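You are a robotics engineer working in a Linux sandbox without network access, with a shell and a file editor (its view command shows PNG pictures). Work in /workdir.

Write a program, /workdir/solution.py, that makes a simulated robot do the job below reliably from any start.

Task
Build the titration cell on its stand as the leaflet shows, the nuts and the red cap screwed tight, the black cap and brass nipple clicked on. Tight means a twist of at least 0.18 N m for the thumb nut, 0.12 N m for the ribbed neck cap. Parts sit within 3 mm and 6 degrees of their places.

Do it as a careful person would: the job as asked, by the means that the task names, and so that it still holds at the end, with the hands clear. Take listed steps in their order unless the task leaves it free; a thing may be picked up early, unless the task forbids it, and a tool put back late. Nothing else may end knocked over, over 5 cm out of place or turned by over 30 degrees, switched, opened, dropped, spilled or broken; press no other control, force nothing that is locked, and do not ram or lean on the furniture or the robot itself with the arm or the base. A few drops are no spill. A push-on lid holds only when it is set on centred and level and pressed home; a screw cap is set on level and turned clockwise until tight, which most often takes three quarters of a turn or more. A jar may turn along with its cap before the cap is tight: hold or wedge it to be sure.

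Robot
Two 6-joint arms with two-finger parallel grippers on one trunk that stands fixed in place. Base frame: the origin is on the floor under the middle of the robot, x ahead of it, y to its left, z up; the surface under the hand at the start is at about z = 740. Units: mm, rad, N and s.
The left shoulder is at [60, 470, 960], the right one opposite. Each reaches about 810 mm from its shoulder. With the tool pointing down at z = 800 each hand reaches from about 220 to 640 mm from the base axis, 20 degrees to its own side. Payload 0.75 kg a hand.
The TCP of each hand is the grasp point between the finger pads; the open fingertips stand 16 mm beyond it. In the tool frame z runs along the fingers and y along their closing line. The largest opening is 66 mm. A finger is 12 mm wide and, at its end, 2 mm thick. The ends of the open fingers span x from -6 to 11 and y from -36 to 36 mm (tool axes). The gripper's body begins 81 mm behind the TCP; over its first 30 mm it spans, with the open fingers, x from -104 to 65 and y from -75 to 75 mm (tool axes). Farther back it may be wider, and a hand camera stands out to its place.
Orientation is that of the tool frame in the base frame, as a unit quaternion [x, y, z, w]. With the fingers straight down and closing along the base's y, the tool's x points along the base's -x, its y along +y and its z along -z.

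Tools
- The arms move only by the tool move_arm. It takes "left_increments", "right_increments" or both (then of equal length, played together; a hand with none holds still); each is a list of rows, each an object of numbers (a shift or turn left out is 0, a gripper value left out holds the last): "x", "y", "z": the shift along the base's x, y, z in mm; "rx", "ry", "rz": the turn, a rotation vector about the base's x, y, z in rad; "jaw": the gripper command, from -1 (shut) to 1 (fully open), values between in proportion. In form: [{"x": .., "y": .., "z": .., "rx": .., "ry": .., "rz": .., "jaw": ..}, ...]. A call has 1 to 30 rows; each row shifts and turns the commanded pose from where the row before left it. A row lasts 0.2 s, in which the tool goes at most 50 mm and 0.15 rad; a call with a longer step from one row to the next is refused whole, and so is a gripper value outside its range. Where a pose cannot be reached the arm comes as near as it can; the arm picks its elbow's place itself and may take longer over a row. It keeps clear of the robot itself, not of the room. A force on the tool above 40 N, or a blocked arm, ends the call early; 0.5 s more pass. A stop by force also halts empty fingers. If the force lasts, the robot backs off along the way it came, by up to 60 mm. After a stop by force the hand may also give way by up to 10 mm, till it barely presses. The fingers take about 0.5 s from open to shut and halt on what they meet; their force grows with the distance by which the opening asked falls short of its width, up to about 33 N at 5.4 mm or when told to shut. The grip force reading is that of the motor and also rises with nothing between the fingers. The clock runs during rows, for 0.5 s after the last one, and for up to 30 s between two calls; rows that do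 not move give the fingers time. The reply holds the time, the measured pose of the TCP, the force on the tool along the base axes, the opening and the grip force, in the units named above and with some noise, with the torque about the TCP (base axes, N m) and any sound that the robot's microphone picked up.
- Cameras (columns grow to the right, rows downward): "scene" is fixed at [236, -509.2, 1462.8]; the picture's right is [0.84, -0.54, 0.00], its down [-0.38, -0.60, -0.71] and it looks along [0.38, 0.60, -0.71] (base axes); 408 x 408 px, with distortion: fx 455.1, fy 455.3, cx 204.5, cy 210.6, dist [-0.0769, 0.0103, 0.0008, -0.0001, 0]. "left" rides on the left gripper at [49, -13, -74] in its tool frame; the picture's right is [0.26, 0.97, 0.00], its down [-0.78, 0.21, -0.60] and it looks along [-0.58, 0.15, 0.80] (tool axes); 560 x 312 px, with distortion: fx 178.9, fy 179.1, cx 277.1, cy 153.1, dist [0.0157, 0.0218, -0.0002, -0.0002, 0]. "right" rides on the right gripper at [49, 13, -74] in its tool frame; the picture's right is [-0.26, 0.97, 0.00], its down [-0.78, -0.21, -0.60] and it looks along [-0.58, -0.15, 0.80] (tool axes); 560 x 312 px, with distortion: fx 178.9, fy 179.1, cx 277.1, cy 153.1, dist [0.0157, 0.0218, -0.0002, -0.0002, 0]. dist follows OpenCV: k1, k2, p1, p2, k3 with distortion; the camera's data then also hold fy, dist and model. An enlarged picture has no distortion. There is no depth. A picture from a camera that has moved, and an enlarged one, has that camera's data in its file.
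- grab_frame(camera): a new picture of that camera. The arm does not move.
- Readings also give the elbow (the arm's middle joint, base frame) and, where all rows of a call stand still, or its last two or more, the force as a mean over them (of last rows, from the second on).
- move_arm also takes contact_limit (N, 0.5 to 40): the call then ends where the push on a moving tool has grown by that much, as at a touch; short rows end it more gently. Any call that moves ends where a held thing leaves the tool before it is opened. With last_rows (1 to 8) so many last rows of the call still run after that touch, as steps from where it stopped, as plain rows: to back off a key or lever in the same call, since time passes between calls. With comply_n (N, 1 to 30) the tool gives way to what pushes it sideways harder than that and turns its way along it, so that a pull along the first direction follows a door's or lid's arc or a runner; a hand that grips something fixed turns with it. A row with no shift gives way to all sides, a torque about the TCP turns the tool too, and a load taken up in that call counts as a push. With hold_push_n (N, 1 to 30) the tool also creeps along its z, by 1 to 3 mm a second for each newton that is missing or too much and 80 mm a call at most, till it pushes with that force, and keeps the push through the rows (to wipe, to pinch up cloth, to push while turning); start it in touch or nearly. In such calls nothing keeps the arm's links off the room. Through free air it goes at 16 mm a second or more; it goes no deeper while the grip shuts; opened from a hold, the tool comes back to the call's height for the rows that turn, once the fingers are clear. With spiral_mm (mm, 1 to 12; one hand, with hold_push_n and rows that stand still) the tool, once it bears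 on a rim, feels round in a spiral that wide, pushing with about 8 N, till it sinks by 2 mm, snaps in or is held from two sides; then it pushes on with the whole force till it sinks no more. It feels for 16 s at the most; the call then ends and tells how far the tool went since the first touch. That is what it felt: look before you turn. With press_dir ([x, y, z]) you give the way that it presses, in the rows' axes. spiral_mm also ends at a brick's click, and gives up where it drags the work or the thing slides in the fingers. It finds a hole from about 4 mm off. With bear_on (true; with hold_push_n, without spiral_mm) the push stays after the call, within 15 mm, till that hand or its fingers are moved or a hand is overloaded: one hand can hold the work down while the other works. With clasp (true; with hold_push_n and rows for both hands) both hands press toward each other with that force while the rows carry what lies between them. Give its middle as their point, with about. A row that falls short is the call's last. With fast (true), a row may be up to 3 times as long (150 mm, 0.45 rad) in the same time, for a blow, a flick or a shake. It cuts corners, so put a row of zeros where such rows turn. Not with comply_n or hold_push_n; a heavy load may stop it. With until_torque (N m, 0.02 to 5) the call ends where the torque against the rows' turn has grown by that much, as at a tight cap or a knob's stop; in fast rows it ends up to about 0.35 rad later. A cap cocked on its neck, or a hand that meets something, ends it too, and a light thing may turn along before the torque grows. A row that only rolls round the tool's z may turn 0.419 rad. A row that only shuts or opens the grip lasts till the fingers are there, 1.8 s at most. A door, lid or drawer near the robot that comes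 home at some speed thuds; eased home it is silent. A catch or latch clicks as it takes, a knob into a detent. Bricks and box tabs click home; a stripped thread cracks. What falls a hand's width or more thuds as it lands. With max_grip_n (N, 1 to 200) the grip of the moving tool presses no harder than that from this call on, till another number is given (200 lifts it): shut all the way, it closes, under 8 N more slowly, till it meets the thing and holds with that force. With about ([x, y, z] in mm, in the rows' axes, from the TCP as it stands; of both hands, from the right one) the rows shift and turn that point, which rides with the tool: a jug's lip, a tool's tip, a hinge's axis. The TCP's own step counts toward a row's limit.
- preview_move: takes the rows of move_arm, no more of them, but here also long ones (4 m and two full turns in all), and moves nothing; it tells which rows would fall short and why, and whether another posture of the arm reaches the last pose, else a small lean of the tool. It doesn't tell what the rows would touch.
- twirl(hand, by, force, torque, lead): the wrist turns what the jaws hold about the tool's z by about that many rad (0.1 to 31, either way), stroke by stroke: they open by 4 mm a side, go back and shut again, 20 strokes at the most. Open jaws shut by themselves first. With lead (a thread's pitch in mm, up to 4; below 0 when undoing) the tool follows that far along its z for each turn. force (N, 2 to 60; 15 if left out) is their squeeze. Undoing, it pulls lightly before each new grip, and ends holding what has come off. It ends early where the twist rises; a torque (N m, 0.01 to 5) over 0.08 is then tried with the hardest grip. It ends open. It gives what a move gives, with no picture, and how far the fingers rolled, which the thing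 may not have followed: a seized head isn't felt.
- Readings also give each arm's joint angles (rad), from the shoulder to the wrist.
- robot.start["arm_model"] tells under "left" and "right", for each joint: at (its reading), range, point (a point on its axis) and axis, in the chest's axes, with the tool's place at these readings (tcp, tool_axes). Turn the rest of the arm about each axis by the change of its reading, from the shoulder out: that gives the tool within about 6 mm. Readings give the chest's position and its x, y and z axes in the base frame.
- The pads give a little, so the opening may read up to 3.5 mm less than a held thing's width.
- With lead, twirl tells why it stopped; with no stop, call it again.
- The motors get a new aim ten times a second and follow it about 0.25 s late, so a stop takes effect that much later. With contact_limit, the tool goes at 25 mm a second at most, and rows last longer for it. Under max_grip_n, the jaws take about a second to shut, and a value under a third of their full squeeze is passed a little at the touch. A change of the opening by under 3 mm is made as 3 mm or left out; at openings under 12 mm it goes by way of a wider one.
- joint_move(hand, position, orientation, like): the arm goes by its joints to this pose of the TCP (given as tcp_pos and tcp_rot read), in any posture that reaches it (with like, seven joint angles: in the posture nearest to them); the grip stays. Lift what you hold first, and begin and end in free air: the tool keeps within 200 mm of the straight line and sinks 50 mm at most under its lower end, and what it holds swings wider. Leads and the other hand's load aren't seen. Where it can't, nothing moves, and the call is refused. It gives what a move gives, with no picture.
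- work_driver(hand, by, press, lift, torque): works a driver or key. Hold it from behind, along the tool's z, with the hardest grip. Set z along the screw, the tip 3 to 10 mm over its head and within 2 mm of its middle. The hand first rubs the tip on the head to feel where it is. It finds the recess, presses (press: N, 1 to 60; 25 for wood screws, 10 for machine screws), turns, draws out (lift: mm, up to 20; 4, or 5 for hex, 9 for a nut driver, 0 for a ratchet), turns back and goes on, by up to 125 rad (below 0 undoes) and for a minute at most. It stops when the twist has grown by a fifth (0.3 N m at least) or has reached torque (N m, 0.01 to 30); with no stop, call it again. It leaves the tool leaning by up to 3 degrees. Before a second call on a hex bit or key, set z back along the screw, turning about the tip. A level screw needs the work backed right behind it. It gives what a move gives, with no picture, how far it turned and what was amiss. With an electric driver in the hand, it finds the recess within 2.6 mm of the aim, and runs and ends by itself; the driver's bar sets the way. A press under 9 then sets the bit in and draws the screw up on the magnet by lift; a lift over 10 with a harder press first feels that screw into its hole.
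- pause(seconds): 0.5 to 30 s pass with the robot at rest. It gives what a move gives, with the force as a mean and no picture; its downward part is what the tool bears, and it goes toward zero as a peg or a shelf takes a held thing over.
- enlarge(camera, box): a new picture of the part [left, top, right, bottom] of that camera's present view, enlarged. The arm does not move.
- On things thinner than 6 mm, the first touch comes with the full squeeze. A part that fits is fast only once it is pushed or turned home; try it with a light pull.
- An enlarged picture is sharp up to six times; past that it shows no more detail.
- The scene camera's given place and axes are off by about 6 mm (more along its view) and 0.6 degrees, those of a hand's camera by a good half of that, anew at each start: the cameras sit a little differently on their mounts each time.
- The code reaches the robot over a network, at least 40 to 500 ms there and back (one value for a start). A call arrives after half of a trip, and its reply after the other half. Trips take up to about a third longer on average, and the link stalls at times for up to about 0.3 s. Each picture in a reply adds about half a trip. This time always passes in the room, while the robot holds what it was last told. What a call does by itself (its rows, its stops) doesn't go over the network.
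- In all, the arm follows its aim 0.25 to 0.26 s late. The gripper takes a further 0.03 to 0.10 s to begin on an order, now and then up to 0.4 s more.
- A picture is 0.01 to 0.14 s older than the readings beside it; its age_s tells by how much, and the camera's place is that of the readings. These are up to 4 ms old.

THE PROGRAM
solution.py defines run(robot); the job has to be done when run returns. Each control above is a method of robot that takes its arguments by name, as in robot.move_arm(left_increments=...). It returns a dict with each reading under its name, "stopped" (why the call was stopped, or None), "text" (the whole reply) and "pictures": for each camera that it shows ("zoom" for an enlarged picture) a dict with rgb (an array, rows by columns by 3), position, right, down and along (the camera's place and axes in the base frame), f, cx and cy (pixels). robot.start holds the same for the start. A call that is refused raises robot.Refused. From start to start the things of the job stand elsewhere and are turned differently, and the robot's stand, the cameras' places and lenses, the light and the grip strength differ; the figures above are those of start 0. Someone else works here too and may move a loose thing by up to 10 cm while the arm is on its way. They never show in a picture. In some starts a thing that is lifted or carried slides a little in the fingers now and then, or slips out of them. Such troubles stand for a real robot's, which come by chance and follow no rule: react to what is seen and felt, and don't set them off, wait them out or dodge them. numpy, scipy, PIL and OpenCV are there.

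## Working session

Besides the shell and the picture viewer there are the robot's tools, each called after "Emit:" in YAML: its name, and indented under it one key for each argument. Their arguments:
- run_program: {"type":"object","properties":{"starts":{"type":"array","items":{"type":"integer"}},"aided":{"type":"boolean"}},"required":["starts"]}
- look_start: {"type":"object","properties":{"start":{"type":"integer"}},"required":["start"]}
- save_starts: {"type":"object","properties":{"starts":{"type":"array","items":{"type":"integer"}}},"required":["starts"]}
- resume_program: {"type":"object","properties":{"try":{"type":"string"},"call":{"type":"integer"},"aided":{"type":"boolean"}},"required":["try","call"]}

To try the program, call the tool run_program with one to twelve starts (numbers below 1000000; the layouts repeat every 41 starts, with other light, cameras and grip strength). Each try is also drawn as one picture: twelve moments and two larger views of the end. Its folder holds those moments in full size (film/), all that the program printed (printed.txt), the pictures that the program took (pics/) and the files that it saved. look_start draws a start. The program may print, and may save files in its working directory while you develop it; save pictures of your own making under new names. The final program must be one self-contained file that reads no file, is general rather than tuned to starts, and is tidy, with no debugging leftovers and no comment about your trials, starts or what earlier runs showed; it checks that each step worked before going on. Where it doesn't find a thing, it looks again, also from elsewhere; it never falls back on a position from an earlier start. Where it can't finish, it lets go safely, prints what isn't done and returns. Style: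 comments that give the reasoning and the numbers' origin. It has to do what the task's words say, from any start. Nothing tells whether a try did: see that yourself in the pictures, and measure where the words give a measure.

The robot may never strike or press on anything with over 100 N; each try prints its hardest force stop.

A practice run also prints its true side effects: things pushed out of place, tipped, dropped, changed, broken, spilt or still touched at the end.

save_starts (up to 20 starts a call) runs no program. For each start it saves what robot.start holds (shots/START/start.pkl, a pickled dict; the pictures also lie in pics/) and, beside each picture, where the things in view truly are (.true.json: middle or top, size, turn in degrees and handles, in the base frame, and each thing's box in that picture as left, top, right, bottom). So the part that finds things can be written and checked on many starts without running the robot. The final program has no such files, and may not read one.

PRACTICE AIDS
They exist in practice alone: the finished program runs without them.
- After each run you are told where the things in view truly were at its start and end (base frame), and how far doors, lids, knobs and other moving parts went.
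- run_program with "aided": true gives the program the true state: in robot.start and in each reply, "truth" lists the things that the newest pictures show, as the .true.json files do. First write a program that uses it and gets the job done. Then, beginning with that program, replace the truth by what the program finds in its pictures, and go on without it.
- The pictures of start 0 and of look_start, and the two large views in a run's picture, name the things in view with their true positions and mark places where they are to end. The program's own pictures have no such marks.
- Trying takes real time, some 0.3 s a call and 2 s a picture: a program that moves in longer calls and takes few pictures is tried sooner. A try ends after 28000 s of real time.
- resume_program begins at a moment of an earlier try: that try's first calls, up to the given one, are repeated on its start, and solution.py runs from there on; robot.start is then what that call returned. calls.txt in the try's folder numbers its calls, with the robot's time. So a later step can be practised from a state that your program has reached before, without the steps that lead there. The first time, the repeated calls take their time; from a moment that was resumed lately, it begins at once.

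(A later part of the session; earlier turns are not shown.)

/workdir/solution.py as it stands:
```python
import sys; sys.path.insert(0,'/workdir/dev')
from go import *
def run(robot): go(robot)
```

```bash
cd /workdir; cat src/82_fasten.py; cat dev/go.py; cat dev/build.py
```

```text
# ----------------------------------------------------------------------------
# Fastening: screwing tight and pressing home.
# ----------------------------------------------------------------------------

class Fitter(Hands):
    STROKE = 2.7      # the last joint turns to 3.05 rad either way

    def upright(self, arm, seat):
        """Readings for a hand that stands on the seat's axis, at the start of a
        stroke, with its tips 7.5 mm over the seat: clear of it, and on the
        part both before and after its way down the thread."""
        p = seat.pose()[0] + (7.5 + 16) * EZ
        q = arm.solve(p, tool(bearing(p - arm.shoulder), 0))
        return None if q is None else np.r_[q[:5], -arm.sign * self.STROKE]

    def twist(self, arm, torque):
        """Turns on in small steps. True once the mean of three readings, whose
        noise is 0.03 N m, shows the torque; False if the stroke runs out first."""
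        def felt(by):
            return arm.roll(arm.sign * arm.aim[5] + by, 0.1)[arm.side + "_torque"][2]

        reading = felt(0)
        while not (reading > torque - 0.03 and np.mean([reading, felt(0), felt(0)]) >= torque):
            self.log("   twist", reading, arm.force, arm.gap)
            if arm.sign * arm.aim[5] > self.STROKE + 0.15:
                return False
            reading = felt(0.05)
        self.log("   twist", reading, arm.force, arm.gap)
        return True

    def screw_on(self, thing, seat, torque):
        """Sets a part on the start of its thread and turns it until it is tight."""
        if not self.place(thing, seat, seat.entry - 2.5):
            return False
        arm = min(self.arms, key=lambda arm: arm.strain(self.upright(arm, seat)))
        if self.upright(arm, seat) is None:
            raise Trouble("no hand can stand over the " + thing.name)
        wide = thing.kind.grip.width + 9
        self.park(arm.other)
        self.go(arm, arm.solve(*raised(arm.pose(self.upright(arm, seat)), 36)), jaw=wide)
        thing.loosen([0.5, 0.5, 1, 0, 0, 0])
        self.see(arm.camera, thing, seat.base)
        goal = arm.pose(self.upright(arm, seat))
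        self.steer(arm, raised(goal, 20), 6)
        self.reach(arm, goal, 1.5)
        arm.relax()
        # A nut takes about seven strokes and the cap three.
        for stroke in range(12):
            self.log("stroke", stroke, thing.p[2] - seat.at[2], arm.pose()[0] - goal[0], arm.force)
            arm.jaw(0)
            if abs(arm.gap - thing.kind.grip.width) > 4.5:
                arm.jaw(wide)
                raise Hitch("the fingers missed it")
            # A stop comes 0.35 s late, so the last two turns go slowly: at 0.07 rad
            # to a row the cap, which firms by 1.5 N m per rad, gains 0.18 N m meanwhile.
            snug = arm.roll(self.STROKE, 0.4 if thing.p[2] - seat.at[2] > 2.5 else 0.07, until_torque=0.1)["stopped"]
            tight = snug and self.twist(arm, torque)
            self.log("  turned", arm.gap, arm.sign * arm.q[5], bool(snug), tight)
            arm.jaw(wide)
            arm.roll(-self.STROKE, 0.4)
            thing.loosen([0, 0, 1.5, 0, 0, 0])
            self.see(arm.camera, thing)
            if tight and thing.p[2] - seat.at[2] < 2.5:
                break
            if tight:
                # Stiff while still high, it sits cocked; a stroke backward lets it drop level.
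                arm.roll(self.STROKE, 0.4)
                arm.jaw(0)
                arm.roll(-self.STROKE, 0.2)
                arm.jaw(wide)
        self.rise(arm, 35)
        thing.supports()[-1].loosen([2, 2, 0, 0, 0, 0.03])
        return tight and self.seated(thing, seat, [arm.camera], 2.5)

    def press(self, thing, grip):
        """Presses on a part with shut fingertips, as pads that only hold it by its
        sides slide before it snaps. Returns the arm."""
        _, arm, hand = max(((ease - 8 * tilt, arm, hand) for arm in self.arms for tilt in self.TILTS[:4]
                            for ease, hand in self.grasps(arm, thing, grip, tilt, 35)), key=lambda way: way[0])
        self.park(arm.other)
        self.go(arm, arm.solve(*raised(compose(thing.pose(), hand), 30)), jaw=16)
        thing.loosen([0.5, 0.5, 0, 0, 0, 0])
        self.expect(arm.camera, thing)
        goal = compose(thing.pose(), hand)
        self.sink(arm, goal, (16, 10, 6, 2.5), 1.2)
        arm.jaw(0)
        self.steer(arm, goal, learn=0)
        # The task gives 6 to 30 N for a push fit; the robot stops at 40. The
        # joints' friction takes up to half of the force that is asked for.
        for force in range(2, 62, 4):
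            if arm.snapped or arm.force[2] > 33 or arm.bear(arm.solve(*goal), force)["stopped"]:
                break
            self.log("   bear", force, arm.pose()[0] - goal[0], arm.force, arm.gap)
        arm.relax()
        arm.jaw(16)
        self.rise(arm, 30)
        return arm

    def click_on(self, thing, seat, grip):
        """Sets a part on its pin and presses it until it is heard to snap. Its catch
        takes anywhere in the last 2 mm, so the height alone does not tell."""
        if not any(arm.snapped for arm in self.arms):
            if not self.place(thing, seat, 4.0, 3.0):
                return False
        if not any(arm.snapped for arm in self.arms):
            self.seated(thing, seat, [self.press(thing, grip).camera], 4.0)
        return any(arm.snapped for arm in self.arms)
from harness import *
import traceback,glob,re
class Rig(Dev,Job):
    stop=None
    def save(s,name):
        Dev.save(s,name.replace(' ','_'))
        if name==s.stop: raise KeyboardInterrupt
    def work(s):
        if not hasattr(s,'done'): s.done=[]
        if not hasattr(s,'to_do'): s.to_do=[n for n in [*POCKETS,*LOOSE,*HOLES] if n not in s.done]
        if not s.done:
            s.survey(); s.done.append('survey'); s.save('survey')
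        stand=s.named['stand']
        if 'stand' not in s.done:
            s.persist(stand,None,lambda: s.pull_near(stand)); s.done.append('stand'); s.save('stand')
        for step in s.steps():
            if step[1] not in s.done:
                s.fit_part(*step); s.done.append(step[1]); s.save(step[1])
        s.withdraw()
def homes(g):
    for t in g.named.values():
        if isinstance(t.home,tuple): t.home=Seat(*t.home,6 if t.home[0].name=='tray' else -t.kind.foot)
def resume(robot,run,name):
    d=glob.glob('/workdir/runs/%s'%run)[0]; n=int(re.findall(r'SAVED %s call (\d+)'%name,open(d+'/log.txt').read())[-1])
    g=restore(d+'/state_%s.pkl'%name,robot,n)
    kinds={'stand':STAND,'tray':TRAY,'rack':RACK,'leaflet':LEAFLET,**LOOSE,**{k:v[0] for k,v in {**POCKETS,**HOLES}.items()}}
    for k,t in g.named.items(): t.kind=kinds[k]
    homes(g)
    return g
def go(robot,stop=None,state=None):
    if state: g=resume(robot,*state)
    else: g=Rig(Log(robot))
    g.stop=stop
    try: g.work(); print('ALL DONE')
    except KeyboardInterrupt: print('stopped after',stop)
    except Exception as e:
        g.log('FAILED',traceback.format_exc()); g.save('failed'); print('FAILED after',g.done[-1:],repr(e)); g.withdraw()
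    g.log('cpu',time.process_time())
    return g
import glob,sys,re
def text(upto='99'):
    return ''.join(open(f).read() for f in sorted(glob.glob('/workdir/src/*.py')) if f.split('/')[-1][:2]<=upto)
def final():
    return ''.join(l for l in text().splitlines(True) if not re.match(r'\s*self\.(log|save)\(',l))
if __name__=='__main__':
    open('/workdir/dev/core.py','w').write(text())
    if len(sys.argv)>1: open('/workdir/solution.py','w').write(final()); compile(final(),'solution.py','exec')
```

```bash
cd /workdir; cat src/80_skills.py
```

```text
# ----------------------------------------------------------------------------
# Planning: which hand takes a part, how, and by way of which place.
# ----------------------------------------------------------------------------

def on_bench(kind, place, R, keyed=False):
    """Seats on the bench top. A round thing on its side gets two, as a hand may have it by either half."""
    at = np.r_[place[:2] - R[:2] @ kind.skin.mean(0), TABLE - (kind.skin @ R[2]).min()]
    return [Seat(None, at, 4, R @ rz(half), keyed) for half in (0, np.pi)[:1 + (lean(R) > 0.3)]]


def squared(kind, hand):
    """The same hold on a round thing, but with its y along the fingers' closing line."""
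    return hand if kind.keyed else compose((np.zeros(3), rz(np.pi / 2 - bearing(hand[1][:, 1]))), hand)


# A way to bring a thing to a seat; `hand` is the hand's pose in the thing's axes. Its ease is 12 at best.
Way = collections.namedtuple("Way", "ease arm hand seat")
NO_WAY = Way(-25.0, None, None, None)


class Planner(Finder):
    TILTS = np.array([0, 10, 20, 28, 35, 41, 46, 51, 57]) * DEG
    SWINGS = np.array([0, 12, -12, 25, -25, 40, -40, 55, -55, 75, -75]) * DEG

    def ease(self, room, pose, gap, rise):
        """How good a place for the hand is: clearance up to 6 mm, less strain.
        The fingers' model is on the stout side and may just graze something."""
        arm = room.arm
        low = arm.solve(*pose)
        strain = max(arm.strain(low), arm.strain(arm.solve(*raised(pose, rise))))
        if strain == np.inf:
            return -np.inf
        spare = room.left(low, gap, 6.0)
        return min(spare, 8 * spare - 7) - strain if spare > -0.3 else -np.inf

    def grasps(self, arm, thing, grip, tilt, rise):
        """Ways to take a thing at this tilt, the easiest first: their ease, and the hand."""
        room, pose = Room(self, arm, skip=[] if thing.kind.keyed else [thing], alone=True), thing.pose()
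        ahead, axis, ways = bearing(thing.point(*grip.at, 0) - arm.shoulder), pose[1][:, 2], []
        turns = [(ahead + swung, tilt) for swung in self.SWINGS]
        if abs(axis[2]) < 0.7:
            turns = itertools.product((bearing(axis), bearing(-axis)), {tilt, -tilt})
        floor = pose[0][2] + (thing.kind.skin @ pose[1][2]).min()
        for azimuth, slant in turns:
            R = tool(azimuth, slant)
            for place in grip.places(pose[1].T @ R):
                # The fingertips stay 1.2 mm over what the thing rests on.
                p = thing.point(*place)
                p -= R[:, 2] * max(floor + 1.2 + 5 * np.sin(tilt) - (p + R @ [3.5, 0, 16])[2], 0) / np.cos(tilt)
                ways.append((self.ease(room, (p, R), grip.width + 10, rise) - 0.5 * abs(wrap(azimuth - ahead)),
                             compose(inverse(pose), (p, R))))
        return sorted(ways, key=lambda way: -way[0])

    def setting(self, arm, thing, seat, hand):
        """The ease of the best turn of a thing in its seat for a hand that holds it so, and that turn."""
        room, pose, hand = Room(self, arm, skip=[thing], alone=True), seat.pose(), squared(thing.kind, hand)
        ahead = bearing(pose[0] - arm.shoulder) - bearing(pose[1] @ hand[1][:, 1]) + np.pi / 2
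        swings = [wrap(-ahead)] if seat.keyed else self.SWINGS if seat.base else np.arange(-165, 170, 15) * DEG
        # On the bench it does no harm if the fingertips land first, by up to 4 mm.
        poses = {swung: raised(compose(seat.pose(ahead + swung), hand), 0 if seat.base else 4) for swung in swings}
        return max((self.ease(room, pose, thing.kind.grip.width + seat.play, seat.entry + 25) - 0.5 * abs(swung),
                    ahead + swung) for swung, pose in poses.items())

    def plan(self, thing, seats):
        """The way that suits both the taking and the setting best."""
        kind, best = thing.kind, NO_WAY
        if thing.parent in self.arms:
            holds = [(6.0, thing.parent, inverse((thing.p, thing.R)))]
        else:
            # A wide thing, held off its middle, turns in a tilted grip more readily.
            holds = [(ease - (8 if kind.radius > 30 else 2) * tilt, arm, hand)
                     for arm, tilt in itertools.product(self.arms, self.TILTS) for ease, hand in
                     self.grasps(arm, thing, kind.grip, tilt, 30 - kind.foot)[:None if kind.keyed else 4]]
        for (ease, arm, hand), seat in itertools.product(sorted(holds, key=lambda hold: -hold[0]), seats):
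            if ease + 6 > best.ease:
                way = Way(ease + self.setting(arm, thing, seat, hand)[0], arm, hand, seat)
                best = max(best, way, key=lambda way: way.ease)
        return best

    def effort(self, p, tilt):
        """For each arm, the strain of a hand at this point."""
        return np.array([min(arm.strain(arm.solve(p, tool(bearing(p - arm.shoulder), tilt))), 100)
                         for arm in self.arms])

    def free_places(self, thing, ends, avoid=()):
        """Places on the bench with some 45 mm of room round the thing, the best first: two
        for each choice of the hands that take it from, or bring it to, the ends."""
        bodies, room = [t.body() for t in self.things if t is not thing] + list(avoid), thing.body().size + 45
        grid = np.array([[x, y, TABLE + 5] for x in range(290, 600, 20) for y in range(-280, 480, 20)])
        free = np.array([min(body.clearance(p[None], room) for body in bodies) - room for p in grid])
        here = np.array([self.effort(p + 20 * EZ, 0) for p in grid])
        there = [np.minimum(self.effort(end + 30 * EZ, 0.3), self.effort(end + 30 * EZ, 0.7) + 3) for end in ends]
        places = []
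        for hands in itertools.product((0, 1), repeat=len(ends)):
            worth = free - 0.02 * norm(grid - ends[0]) - 2 * sum(here[:, i] + e[i] for i, e in zip(hands, there))
            for handicap in (0, 10):
                places.append((worth.max() - handicap, grid[worth.argmax()]))
                worth[norm(grid - places[-1][1]) < 50] = -np.inf
        return [p for worth, p in sorted(places, key=lambda place: -place[0]) if worth > -100]

    def detour(self, thing, seats):
        """The best two ways, to a place on the bench and on from there to one of the seats."""
        kind, now, best = thing.kind, (thing.parent, thing.p, thing.R), (NO_WAY, NO_WAY)
        turns = [(rz(heading * DEG) @ rest, lean(rest) > 1) for rest in kind.rests() if lean(rest) < 2.2
                 for heading in range(0, 360, 30 if lean(rest) > 1 else 360)]
        for place in self.free_places(thing, [thing.pose()[0], seats[0].pose()[0]]):
            for R, keyed in turns:
                first = self.plan(thing, on_bench(kind, place, R, keyed))
                if first.arm:
                    # Supposing it lay there:
                    spin = self.setting(first.arm, thing, first.seat, first.hand)[1]
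                    thing.parent, (thing.p, thing.R) = None, first.seat.pose(spin)
                    best = max(best, (first, self.plan(thing, seats)), key=lambda ways: sum(w.ease for w in ways))
                    thing.parent, thing.p, thing.R = now
            if min(way.ease for way in best) > -2:
                break
        return best


# ----------------------------------------------------------------------------
# Handling: taking a part, and setting it into its seat.
# ----------------------------------------------------------------------------

class Hands(Planner):
    # How far a thing may have slid between the pads: along them, and turning about the closing line.
    SLIDE = np.array([2.5, 0.1, 3.5, 0.005, 0.03, 0.005])

    def steer(self, arm, goal, step=4.0, **options):
        """Straight to the goal. Returns by how much the hand has missed it."""
        path = arm.line(arm.pose(), goal, step)
        if path is None:
            raise Hitch("the %s hand cannot reach its goal" % arm.side)
        arm.follow(path, **options)
        return arm.pose()[0] - goal[0]

    def sink(self, arm, goal, heights, within):
        """Steps down through these heights over the goal. A joint that turns back
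        crosses its friction and misses by some mm, so a hand that is not within
        so many mm sideways rises and comes down anew."""
        for _ in range(4):
            for height in heights:
                miss = self.steer(arm, raised(goal, height), 6)
                self.log("   sink %.1f" % height, miss, arm.force)
            if norm(miss[:2]) < within:
                break
            within, heights = 1.2 * within, heights[-1] + np.array([14, 7, 3, 0])

    def reach(self, arm, goal, within):
        """Sinks onto the goal; the last 3 mm go by halves, as the joints move in jerks."""
        self.sink(arm, goal, (12, 7, 3), within)
        for share in (0.35, 0, 0, 0):
            high = arm.pose()[0][2] - goal[0][2]
            if high > 0.8:
                self.steer(arm, raised(goal, share * high))

    def rise(self, arm, height):
        self.steer(arm, raised(arm.pose(), height), 6, learn=0.3)

    def see(self, camera, thing, *others):
        return self.fit(camera.shoot(thing.body().corners, 10), thing, *others)

    def expect(self, camera, thing):
        if not self.see(camera, thing):
            raise Hitch("it is not where it was")

    def grasp(self, arm, thing, grip, hand):
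        """Brings the fingers down round the thing and shuts them."""
        self.park(arm.other)
        rise = min(max(thing.kind.top - grip.band[0] + 25, 40), 60)
        while rise > 25 and arm.solve(*raised(compose(thing.pose(), hand), rise)) is None:
            rise -= 8
        self.go(arm, arm.solve(*raised(compose(thing.pose(), hand), rise)), jaw=grip.width + 10)
        # A light tray or rack slides a little whenever a part is taken from it.
        root = thing.supports()[-1]
        root.loosen([2, 2, 0, 0, 0, 0.02 * root.kind.keyed])
        self.expect(arm.camera, thing)
        self.steer(arm, raised(compose(thing.pose(), hand), 20), 8)
        self.expect(arm.camera, thing)
        goal = compose(thing.pose(), hand)
        self.reach(arm, goal, 2.5)
        arm.jaw(0)
        self.log("grasped", thing.name, arm.gap, grip.width, arm.pose()[0] - goal[0], arm.force)
        if not max(grip.width - 4.5, 0.5) < arm.gap < grip.width + 3:
            arm.jaw(grip.width + 10)
            raise Hitch("the fingers missed it")
        arm.held = arm.gap

    def take(self, thing, way):
        """Lifts a thing clear of a pocket, a hole or its seat, and of low things near it."""
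        arm, kind = way.arm, thing.kind
        if thing.parent is arm:
            return
        lift = max(28 - kind.foot * (lean(thing.pose()[1]) < 1), (way.seat.entry + 12) * (thing.parent is way.seat.base))
        self.grasp(arm, thing, kind.grip, way.hand)
        thing.hand_to(arm, [1, 0.3, 1, 0.015, 0.03, 0.015])
        # The pads have drawn it to the middle between them, and square to them.
        local = np.r_[kind.grip.at, kind.grip.band[0] + 4]
        held, R = thing.p + thing.R @ local, swing(thing.R[:, 2], unit(thing.R[:, 2] * [1, 0, 1])) @ thing.R
        held[1] = np.sign(held[1]) * kind.grip.wall
        thing.p, thing.R = inverse(squared(kind, inverse((held - R @ local, R))))
        self.rise(arm, lift)
        self.log("lifted", arm.gap, arm.force)

    def refit(self, arm, thing):
        """Seeks a held thing that has turned between the pads. True if it is found."""
        pads = np.array([3.5, 0, 11])
        guesses = [(arm, pads + ry(a) @ (thing.p - pads), ry(a) @ thing.R) for a in np.arange(-90, 91, 10) * DEG]
        view = arm.camera.shoot(arm.point(*pads)[None], thing.body().size + 20)
        found = self.try_out(view, thing, guesses, [3.5, 0.3, 4.5, 0.01, 0.08, 0.01])
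        if not found:
            thing.put(*guesses[len(guesses) // 2], self.SLIDE)
        return found

    def hand_for(self, thing, seat, spin, height):
        """The hand's pose that has the held thing so high over its seat."""
        return compose(raised(seat.pose(spin), height), inverse((thing.p, thing.R)))

    def measure(self, arm, thing, seat, spread):
        """Fits the seat's parts and the held thing in both hands' cameras."""
        chain = seat.base.supports()
        chain[-1].loosen([0.4, 0.4, 0, 0, 0, 0.004])
        thing.loosen(spread)
        around = np.array([thing.point(0, 0, thing.kind.foot - 8), thing.point(0, 0, min(thing.kind.top, 20))])
        seat_seen = thing_seen = False
        for camera in (arm.other.camera, arm.camera):
            view = camera.shoot(around, thing.kind.radius + 20)
            placed = self.fit(view, *chain, judged=len(chain))
            seat_seen |= placed
            # Without the seat, an error of the other arm would be laid on the thing.
            thing_seen |= (placed or camera is arm.camera) and self.fit(view, thing)
        if not (seat_seen and thing_seen):
            raise Hitch("it has slid in the fingers" if seat_seen else "its seat is not where it was")

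    def line_up(self, arm, thing, seat):
        """Holds the thing just over its seat, measured from two sides. Returns its turn."""
        spin = self.setting(arm, thing, seat, inverse((thing.p, thing.R)))[1]
        self.park(arm.other)
        self.go(arm, arm.solve(*self.hand_for(thing, seat, spin, seat.entry + 16)))
        mouth = seat.pose()[0] + (seat.entry + thing.kind.foot + 8) * EZ
        seated = arm.bodies(arm.solve(*self.hand_for(thing, seat, spin, 0)))
        self.vantage(arm.other, mouth, [thing.body(), seat.base.body()], thing.kind.radius + 22,
                     [mouth - arm.camera.pose()[0]], seated)
        self.measure(arm, thing, seat, self.SLIDE)
        return spin

    def lower(self, arm, thing, seat, spin, aside, press):
        """Feels its way down. Returns how high over its seat the thing stays."""
        def goal(height):
            p, R = self.hand_for(thing, seat, spin, height)
            return p + aside, R

        self.sink(arm, goal(seat.entry), (10, 6.5, 3.5), 2.0)
        free, height = arm.force[2], seat.entry + 3.5
        above = thing.pose()[0][2] - seat.pose()[0][2]
        while True:
            careful = above > seat.entry - 6 or above < 7
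            height = min(height, above) - 2.0 if careful else max(above - 16, 4)
            miss = self.steer(arm, goal(height), learn=0)
            above = thing.pose()[0][2] - seat.pose()[0][2]
            self.log("   lower %.1f %.1f" % (height, above), miss, arm.force)
            limit = 4.0 if above > seat.entry - 2.5 else press
            if arm.force[2] - free > limit or height < above - 2 - limit or above < -4:
                return above

    def insert(self, arm, thing, seat, spin, press):
        """Lowers the thing into its seat; where it lands on the rim, it rises, is
        measured anew and is tried a little to another side."""
        for attempt in range(12):
            # Each try is a golden angle on, and farther out, as seeds lie in a sunflower.
            aside = rz(2.4 * attempt)[:, 0] * 0.5 * max(attempt - 1, 0) ** 0.5
            above = self.lower(arm, thing, seat, spin, aside, press)
            if above < seat.entry - 2.5:
                return above
            self.steer(arm, self.hand_for(thing, seat, spin, seat.entry + 13), learn=0.3)
            self.measure(arm, thing, seat, [0.5, 0.1, 1, 0.02, 0.03, 0.005])
        raise Hitch("it does not go into its place")

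    def release(self, arm, thing, seat, spin, above=0.0):
        arm.jaw(thing.kind.grip.width + seat.play)
        thing.put(seat.base, seat.at + above * EZ, rz(spin) @ seat.R, [0.5, 0.5, 0.5, 0.01, 0.01, 0.01])
        self.rise(arm, min(thing.kind.top - thing.kind.grip.band[0] + 20, 40))

    def shift(self, thing, way):
        """Brings a thing to a seat on the bench."""
        arm, seat = way.arm, way.seat
        self.take(thing, way)
        spin = self.setting(arm, thing, seat, inverse((thing.p, thing.R)))[1]
        self.go(arm, arm.solve(*self.hand_for(thing, seat, spin, 25)))
        thing.loosen(self.SLIDE)
        self.see(arm.camera, thing)
        self.lower(arm, thing, seat, spin, np.zeros(3), 3.0)
        self.release(arm, thing, seat, spin)
        thing.put(None, thing.p, thing.R, lying_spread(thing.kind, thing.R))
        self.expect(arm.camera, thing)

    def put_down(self, thing, avoid=()):
        """Brings a thing to a free place on the bench. Where the hand cannot turn it
        to any side that it rests on, it is let go leaning on its foot."""
        places = self.free_places(thing, [thing.pose()[0]], avoid)
        for R in thing.kind.rests() + [ry(angle) for angle in (1.2, 0.8, 0.4, 0)]:
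            way = self.plan(thing, [seat for place in places for seat in on_bench(thing.kind, place, R)])
            if way.arm:
                return self.shift(thing, way)
        raise Trouble("no hand can set the %s down" % thing.name)

    def fetch(self, thing, seats):
        """Takes a thing so that it can be set into one of the seats, if need be
        after setting it down elsewhere or on another side. Returns the way."""
        for _ in range(4):
            way = self.plan(thing, seats)
            first, second = self.detour(thing, seats) if way.ease < -5 else (NO_WAY, NO_WAY)
            self.log("plan", thing.name, *[(round(w.ease), w.arm.side, round(lean(-w.hand[1]) / DEG)) for w in (way, first, second) if w.arm])
            if way.arm and min(first.ease, second.ease) < way.ease + 3:
                self.take(thing, way)
                return way
            if not first.arm:
                break
            self.shift(thing, first)
        raise Trouble("no hand can bring the %s to its place" % thing.name)

    def seated(self, thing, seat, cameras=(), within=1.5):
        """True if a thing sits level in its seat, no more than so many mm too high,
        as the cameras measure it or, with none given, as it was last seen."""
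        if thing.parent is not seat.base:
            return False
        if cameras:
            thing.loosen([1, 1, 2, 0.04, 0.04, 0])
            if not sum(self.see(camera, thing, *seat.base.supports()[:2]) for camera in cameras):
                raise Hitch("it is not in its place")
        off = thing.p - seat.at
        self.log("SEATED", thing.name, off, lean(thing.R) / DEG)
        if norm(off[:2]) > 2.5 or off[2] > within or lean(thing.R) > 5 * DEG:
            return False
        # It bears on its seat, unless a thread or a catch holds it up.
        thing.put(seat.base, thing.p - (within <= 1.5) * off[2] * EZ,
                  rz(bearing(thing.R[:, 0])), [0.3, 0.3, 0.15, 0.001, 0.001, 0.005 * thing.kind.keyed])
        return True

    def place(self, thing, seat, within=1.5, press=5.0):
        """Sets a thing into its seat, unless it is there. True if it then sits well."""
        if self.seated(thing, seat, (), within):
            return True
        arm = self.fetch(thing, [seat]).arm
        spin = self.line_up(arm, thing, seat)
        self.save(thing.name + " over")
        above = self.insert(arm, thing, seat, spin, press)
        self.release(arm, thing, seat, spin, np.clip(above, 0, within) if within > 1.5 else 0)
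        return self.seated(thing, seat, [arm.other.camera, arm.camera], within)
```

```bash
cd /workdir; cat src/70_find.py src/60_bench.py
```

```text
# ----------------------------------------------------------------------------
# Finding things whose place is not known.
# ----------------------------------------------------------------------------

def lying_spread(kind, R):
    """How well the place of a thing is known that has been found or set down."""
    on_side = abs(R[2, 2]) < 0.7
    return [2.5, 2.5, 0.05 + 0.4 * on_side, 0.03 * on_side, 0.03 * on_side, 0.02 * kind.keyed + 0.1 * on_side]


class Finder(Bench):
    # A thing in full view shows edges along 0.5 (glass) to 0.75 of its outline;
    # laid on some other thing, the outline gets 0.4 at most.
    SURE, LIKELY, MAYBE = 0.6, 0.45, 0.3
    # Points whose views, about 200 by 350 mm each, cover the bench with overlap.
    GRID = [np.array([x, y, TABLE + 10]) for i, y in enumerate((400, 220, 40, -70, -220))
            for x in (380, 520, 660)[::(-1) ** i]]

    def overlook(self, target, margin=105, arm=None, swung=0.0, tilt=0.15, roll=0.0, distance=330):
        """Views from high above, as steep as the arm's reach allows: one, or none."""
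        arm = arm or (self.left if target[1] > 0 else self.right)
        camera, tilts = arm.camera, np.r_[np.arange(tilt, 1.0, 0.15), np.arange(tilt, -0.5, -0.15)[1:]]
        with contextlib.suppress(Hitch):
            self.park(arm.other)
            room = Room(self, arm)
            for tilt in tilts:
                R = tool(bearing(target - arm.shoulder) + swung, tilt, roll)
                q = arm.solve(target - R @ (camera.p + camera.R @ SIGHT * distance), R)
                if arm.strain(q) < 4 and room.left(q, OPENING) >= 22:
                    self.go(arm, q, OPENING)
                    return [camera.shoot(target[None], margin)]
        return []

    def match(self, thing, family, view, pixel, floor, rests):
        """How well the thing, resting on the floor in one of these ways and with its
        patch near the pixel, can be made to fit: a share of its outline, and the pose."""
        kind, blockers, guesses = thing.kind, self.blockers(view, family), []
        patch, reach = kind.patch[:3], (6 + 0.5 * kind.patch[3]) * view.scale()
        for rest in rests:
            # A turn by one step moves the outline by 7 px, the width of an edge in the maps.
            size = norm((kind.skin - patch) @ rest[:2].T).max() * view.scale()
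            turns = int(2 * np.pi * size / 7) if kind.keyed or abs(rest[2, 2]) < 0.9 else 1
            height = floor - ((kind.skin - patch) @ rest[2]).min()
            for R in (rz(2 * np.pi * i / turns) @ rest for i in range(turns)):
                P, T = view.outline(Body(kind.solids, view.hit(pixel, height) - R @ patch, R), [], -reach)
                for score, shift in view.shifts(P, T, reach, 1) if len(P) > 7 else ():
                    guesses.append((score * len(P) ** 0.5, view.hit(pixel + shift, height) - R @ patch, R))
        best, tried = (0.0, None), []
        for _, p, R in sorted(guesses, key=lambda guess: -guess[0]):
            if len(tried) < 3 and all(abs(R - other).max() > 0.15 for other in tried):
                tried.append(R)
                thing.put(None, p, R, [4, 4, 1, 0.01, 0.01, 0.04])
                fit = Fit(view, family, blockers).run(1)
                whole = sum(len(view.outline(body, [], -np.inf)[0]) for body in fit.bodies)
                found = fit.bodies[0].moved(fit.twist[:6], fit.bodies[0].middle)
                share = fit.support @ fit.count / (fit.count.sum() + 0.4 * (whole - fit.count.sum()))
                if share > best[0]:
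                    best = share, (np.r_[found.p[:2], p[2]], turn(EZ * fit.twist[5]) @ R)
        return best

    def pick_out(self, thing, family, views, fallen):
        """The best match among the likeliest patches of some views."""
        kind, best = thing.kind, (0.0, None)
        shelves = [(t.body(), solid) for t in self.things for solid in t.kind.solids
                   if fallen and isinstance(solid, Block) and lean(t.pose()[1]) < 0.1]
        blobs = [(view, *blob) for view in views
                 for blob in view.blobs(kind.colour, kind.patch[3], self.blockers(view, family), shelves)]
        for view, strength, pixel, floor in sorted(blobs, key=lambda blob: -blob[1])[:10 if fallen else 6]:
            m = self.match(thing, family, view, pixel, floor, kind.rests() if fallen else [np.eye(3)])
            self.log("  blob", thing.name, strength, views.index(view), m[0], m[1] and m[1][0], m[1] and lean(m[1][1]) / DEG)
            best = max(best, m, key=lambda match: match[0])
            if best[0] > self.SURE:
                break
        return best

    def find(self, thing, views=(), fallen=False):
        """Looks in the given views, then round its last place and on over the whole
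        bench, and then all over again from other sides. What has fallen may lie on
        any of its sides, and on other things."""
        family, last = self.family(thing), np.r_[thing.pose()[0][:2], TABLE + 10]
        self.things = [t for t in self.things if t not in family]
        points = [last] + sorted(self.GRID, key=lambda point: norm(point - last))
        fresh = (self.overlook(point, 115, swung=swung, tilt=tilt)
                 for swung, tilt in ((0, 0.15), (0.6, 0.45), (-0.6, 0.45)) for point in points)
        for views in itertools.chain([views], fresh):
            share, pose = self.pick_out(thing, family, views, fallen)
            # A look from nearer tells a true match from a chance one.
            if self.MAYBE < share and (fallen or share < self.SURE):
                body = Body(thing.kind.solids, *pose)
                views = self.overlook(body.middle, body.size + 15, tilt=0.3, distance=200 + body.size)
                share, pose = self.pick_out(thing, family, views, fallen) if views else (share, pose)
            self.log("find", thing.name, share, pose and pose[0])
            if share > self.LIKELY:
                thing.put(None, *pose, lying_spread(thing.kind, pose[1]))
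                self.things += family
                return
        raise Trouble("the %s is nowhere to be seen" % thing.name)

    def calibrate(self, stand):
        """Finds each arm's errors by looking at the stand from unlike postures."""
        stand.loosen([25, 25, 0, 0, 0, 0.06])
        for arm in self.arms:
            seen = 0
            # The first views are fitted far from the truth; they are taken again at the end.
            for tilt, swung, roll in ((0.1, 0, 0), (0.7, -0.4, 0.5), (0.6, 0.4, -0.6), (0.3, 0.3, 1.2),
                                      (0.4, -0.3, -1.2), (0.75, 0, 0), (0.1, 0, 0)):
                for view in self.overlook(stand.point(0, 0, 60), 95, arm, swung, tilt, roll, 290):
                    seen += self.fit(view, stand)
            if seen < 4:
                raise Trouble("the %s hand's camera does not make out the stand" % arm.side)

    def find_leaflet(self):
        """It leans by 30 degrees at the far end of the hands' reach, and only has to
        be kept clear of. Its panels look alike, so the fit is begun at several places."""
        leaflet = self.add("leaflet", LEAFLET)
        guesses = [(None, (720, y, TABLE + 3), ry(30 * DEG)) for y in range(-40, 260, 35)]
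        for tilt, arm in itertools.product((0.9, 0.7, 0.5), self.arms):
            for view in self.overlook(np.array([760, 130, 850.0]), 280, arm, tilt=tilt, distance=480):
                if self.try_out(view, leaflet, guesses, [15, 12, 2, 0.005, 0.01, 0.04]):
                    self.log("leaflet", leaflet.p)
                    self.things.append(leaflet)
                    return

    def survey(self):
        stand = self.add("stand", STAND)
        self.find(stand)
        # Its two long sides are alike but for the label, which faces the worker.
        if stand.R[0, 1] < 0:
            stand.R = stand.R @ rz(np.pi)
        self.calibrate(stand)
        self.find_leaflet()
        tray, rack = self.add("tray", TRAY), self.add("rack", RACK)
        for name, (kind, x, y) in POCKETS.items():
            self.add(name, kind, Seat(tray, (x, y, 4 - kind.foot), 6))
        for name, (kind, x) in HOLES.items():
            self.add(name, kind, Seat(rack, (x, 0, RACK.top), -kind.foot))
        views = [view for point in self.GRID for view in self.overlook(point)]
        for thing in [tray, rack] + [self.add(name, kind) for name, kind in LOOSE.items()]:
            self.find(thing, views)


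# ----------------------------------------------------------------------------
# The bench: what stands where, how a hand gets somewhere, where to look from.
# ----------------------------------------------------------------------------

# The play of a part in a pocket or a hole.
SLOT_SPREAD = [0.6, 0.6, 0.2, 0.015, 0.015, 0]


def compose(a, b):
    return a[0] + a[1] @ b[0], a[1] @ b[1]


def inverse(a):
    return -a[0] @ a[1], a[1].T


def raised(pose, height):
    return pose[0] + height * EZ, pose[1]


class Seat:
    """Where a part belongs, on another or (with no base) on the bench, and how far
    above that it comes free. keyed: it may not be turned about the vertical.
    play: by how much the fingers open there."""

    def __init__(self, base, at, entry, R=np.eye(3), keyed=False, play=8.0):
        self.base, self.at, self.entry, self.R = base, np.array(at, float), entry, R
        self.keyed, self.play = keyed, play

    def pose(self, spin=0.0):
        p, R = self.base.pose() if self.base else (np.zeros(3), np.eye(3))
        return p + R @ self.at, rz(bearing(R[:, 0]) + spin) @ self.R


class Room:
    """What one hand, and what it carries, has to keep clear of."""
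    # The robot keeps its arms apart, and off its trunk (which ends at x = 160), by
    # their readings; these may be 25 mm off.
    ARMS_APART, TRUNK = 25, 185

    def __init__(self, bench, arm, skip=(), also=(), alone=False):
        self.arm = arm
        things = [t for t in bench.things if t not in skip]
        self.standing = [t.body() for t in things if not t.rides_on(arm)]
        self.other = [] if alone else arm.other.bodies() + list(also)
        self.cargo = [t.kind.skin @ t.R.T + t.p for t in things if t.parent is arm]

    def left(self, q, gap=None, far=25.0):
        """The clearance at these joint readings, if it is under `far`."""
        arm, aside = self.arm, EY * (self.arm.gap if gap is None else gap) / 2
        p, R = arm.pose(q)
        P = np.vstack([FINGER_SKIN + aside, FINGER_SKIN * [1, -1, 1] - aside, PALM_SKIN, *self.cargo]) @ R.T + p
        forearm = np.linspace(*arm.chain(arm.bent(q))[3][2:4], 8)
        far = min(far, P[:, 2].min() - TABLE, P[:, 0].min() - self.TRUNK)
        for bodies, extra in ((self.standing, 0), (self.other, self.ARMS_APART)):
            for body in bodies:
                if norm(body.middle - p) < body.size + 280:
                    far = body.clearance(P, far + extra) - extra
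                if body.corners[:, 2].max() > forearm[:, 2].min() - 100:
                    far = body.clearance(forearm, far + extra + LINK.radius) - extra - LINK.radius
        return far


class Bench:
    def __init__(self, robot):
        self.robot, self.belief = robot, Belief()
        self.named, self.things = {}, []      # all things, and those whose place is known
        self.left, self.right = self.arms = [Arm(robot, self.belief, side) for side in ("left", "right")]
        self.left.other, self.right.other = self.right, self.left
        self.scene = Camera(robot, self.belief, "scene", self.arms)
        for arm in self.arms:
            arm.camera = Camera(robot, self.belief, arm.side, self.arms, arm)
            arm.anchor()

    def add(self, name, kind, home=None):
        """A thing in its pocket or hole, or else about the middle of the bench."""
        thing = self.named[name] = Thing(self.belief, name, kind, home)
        thing.put(*((home.base, home.at) if home else (None, (480, 50, TABLE))), np.eye(3), SLOT_SPREAD)
        return thing

    def family(self, thing):
        return [t for t in self.named.values() if t.rides_on(thing)]

    # --- moving ---

    def rest(self, arm):
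        """High up at its own side, clear of the other arm's work."""
        return arm.solve(np.array([330, -arm.sign * 330, 1020.0]), tool(arm.sign * 0.5, 0.2))

    def shaft(self, arm, room, q):
        """Ways straight up from a posture, by rising height, that are no tighter than it."""
        ways, start, least = [[q]], arm.pose(q), min(room.left(q) - 2.5, 12)
        for height in (30, 60, 100, 150, 210):
            last = arm.pose(ways[-1][-1])
            # Where the arm is too short to rise straight, the hand draws back as it rises.
            for back in (0, 20, 50):
                goal = last[0] + back * unit(arm.shoulder - last[0]) * [1, 1, 0]
                leg = arm.line(last, (np.r_[goal[:2], start[0][2] + height], start[1]), 12)
                if leg and min(room.left(s) for s in leg) > least:
                    ways.append(ways[-1] + leg)
                    break
            else:
                break
        return ways

    def go(self, arm, goal, jaw=None):
        """Up as far as need be, across with 18 mm to spare, and down to the goal."""
        if goal is None:
            raise Hitch("the %s hand cannot reach its goal" % arm.side)
        room, best = Room(self, arm), (2.0, None)
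        gap = max(arm.gap, jaw or 0)

        def routes():
            yield [arm.q], [], [goal]
            ups, downs = self.shaft(arm, room, arm.q), self.shaft(arm, room, goal)
            pairs = sorted(itertools.product(ups, downs), key=lambda pair: len(pair[0]) + len(pair[1]))
            yield from ((up, [], down) for up, down in pairs[1:])
            yield from ((up, [self.rest(arm)], down) for up, down in pairs)

        for up, via, down in routes():
            stops, spare = [up[-1], *via, down[-1]], 18.0
            across = [q for a, b in zip(stops, stops[1:]) for q in arm.joint_path(a, b, 25)]
            for q in [up[-1], *across[::-1]]:
                spare = room.left(q, gap, spare)
                if spare <= best[0]:
                    break
            else:
                best = spare, (up, across, down)
                if spare >= 18:
                    break
        if best[1] is None:
            raise Hitch("the %s arm has no free way" % arm.side)
        up, across, down = best[1]
        if len(up) > 1:
            arm.follow(up[1:], learn=0)
        arm.follow(arm.eased(across), jaw=jaw)
        if len(down) > 1:
            arm.follow(arm.eased(down[-2::-1]))

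    def park(self, arm):
        if abs(arm.q - self.rest(arm)).max() > 0.1:
            self.go(arm, self.rest(arm))

    # --- looking ---

    def blockers(self, view, skip=()):
        return view.hands + [t.body() for t in self.things if t not in skip]

    def vantage(self, arm, target, bodies, radius, unlike=(), also=(), near=190):
        """Goes where its camera sees most of the bodies within `radius` of the
        target, from a side unlike the given sight lines. False if nowhere."""
        room, camera, options = Room(self, arm, also=also), arm.camera, []
        jaw = None if arm.held else OPENING
        blockers = [b for b in room.standing + room.other[:5] if norm(b.middle - target) < b.size + 250]
        sight = camera.R @ SIGHT
        for swung, tilt, distance in itertools.product(
                (0, -0.35, 0.35, -0.7, 0.7), (0.2, 0.45, 0.7, 0.9, 1.1), (near, near + 45, near + 100)):
            R = tool(bearing(target - arm.shoulder) + swung, tilt)
            q = arm.solve(target - R @ (camera.p + sight * distance), R)
            if q is not None:
                novelty = min([norm(np.cross(R @ sight, unit(line))) for line in unlike] + [0.9])
                worth = novelty * np.sin(1.2 * tilt + 0.6) * (near / distance) ** 0.5 - 0.02 * arm.strain(q)
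                options.append((worth - 0.03 * abs(q - arm.q).max(), q, target - R @ sight * distance))
        best, best_q = 0.0, None
        for worth, q, eye in sorted(options, key=lambda option: -option[0]):
            if worth > best and room.left(q, jaw) >= 22:
                share = 1.0
                for body in bodies:
                    P, _, N = body.edges(eye, 2 + radius / 10)
                    P = (P + 0.05 * N + 0.8 * unit(eye - P))[norm(P - target) < radius]
                    P = P[~body.hides(eye, P)]
                    count = len(P)
                    for blocker in blockers:
                        P = P[~blocker.hides(eye, P)]
                    share *= (len(P) + 1) / (count + 1)
                if worth * share > best:
                    best, best_q = worth * share, q
        if best_q is not None:
            self.go(arm, best_q, jaw)
        return best_q is not None

    def fit(self, view, *things, judged=1, least=0.4):
        """Lays the things on the view. True, and learnt from, if the first so many
        show edges along at least this share of their outline."""
        view.refresh()
        fit = Fit(view, things, self.blockers(view, things)).run()
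        count = fit.count[:judged]
        good = count.sum() >= 12 and fit.support[:judged] @ count > least * count.sum()
        if good:
            fit.accept()
        return good

    def try_out(self, view, thing, guesses, spread):
        """Fits a thing from the best of some guesses (parent, p, R). True if it is there."""
        def merit(guess):
            thing.put(*guess, spread)
            fit = Fit(view, [thing], self.blockers(view, [thing])).run(2)
            return fit.support[0] * fit.count[0] / (fit.count[0] + 5)

        view.refresh()
        thing.put(*max(guesses, key=merit), spread)
        return self.fit(view, thing, least=0.48)
```

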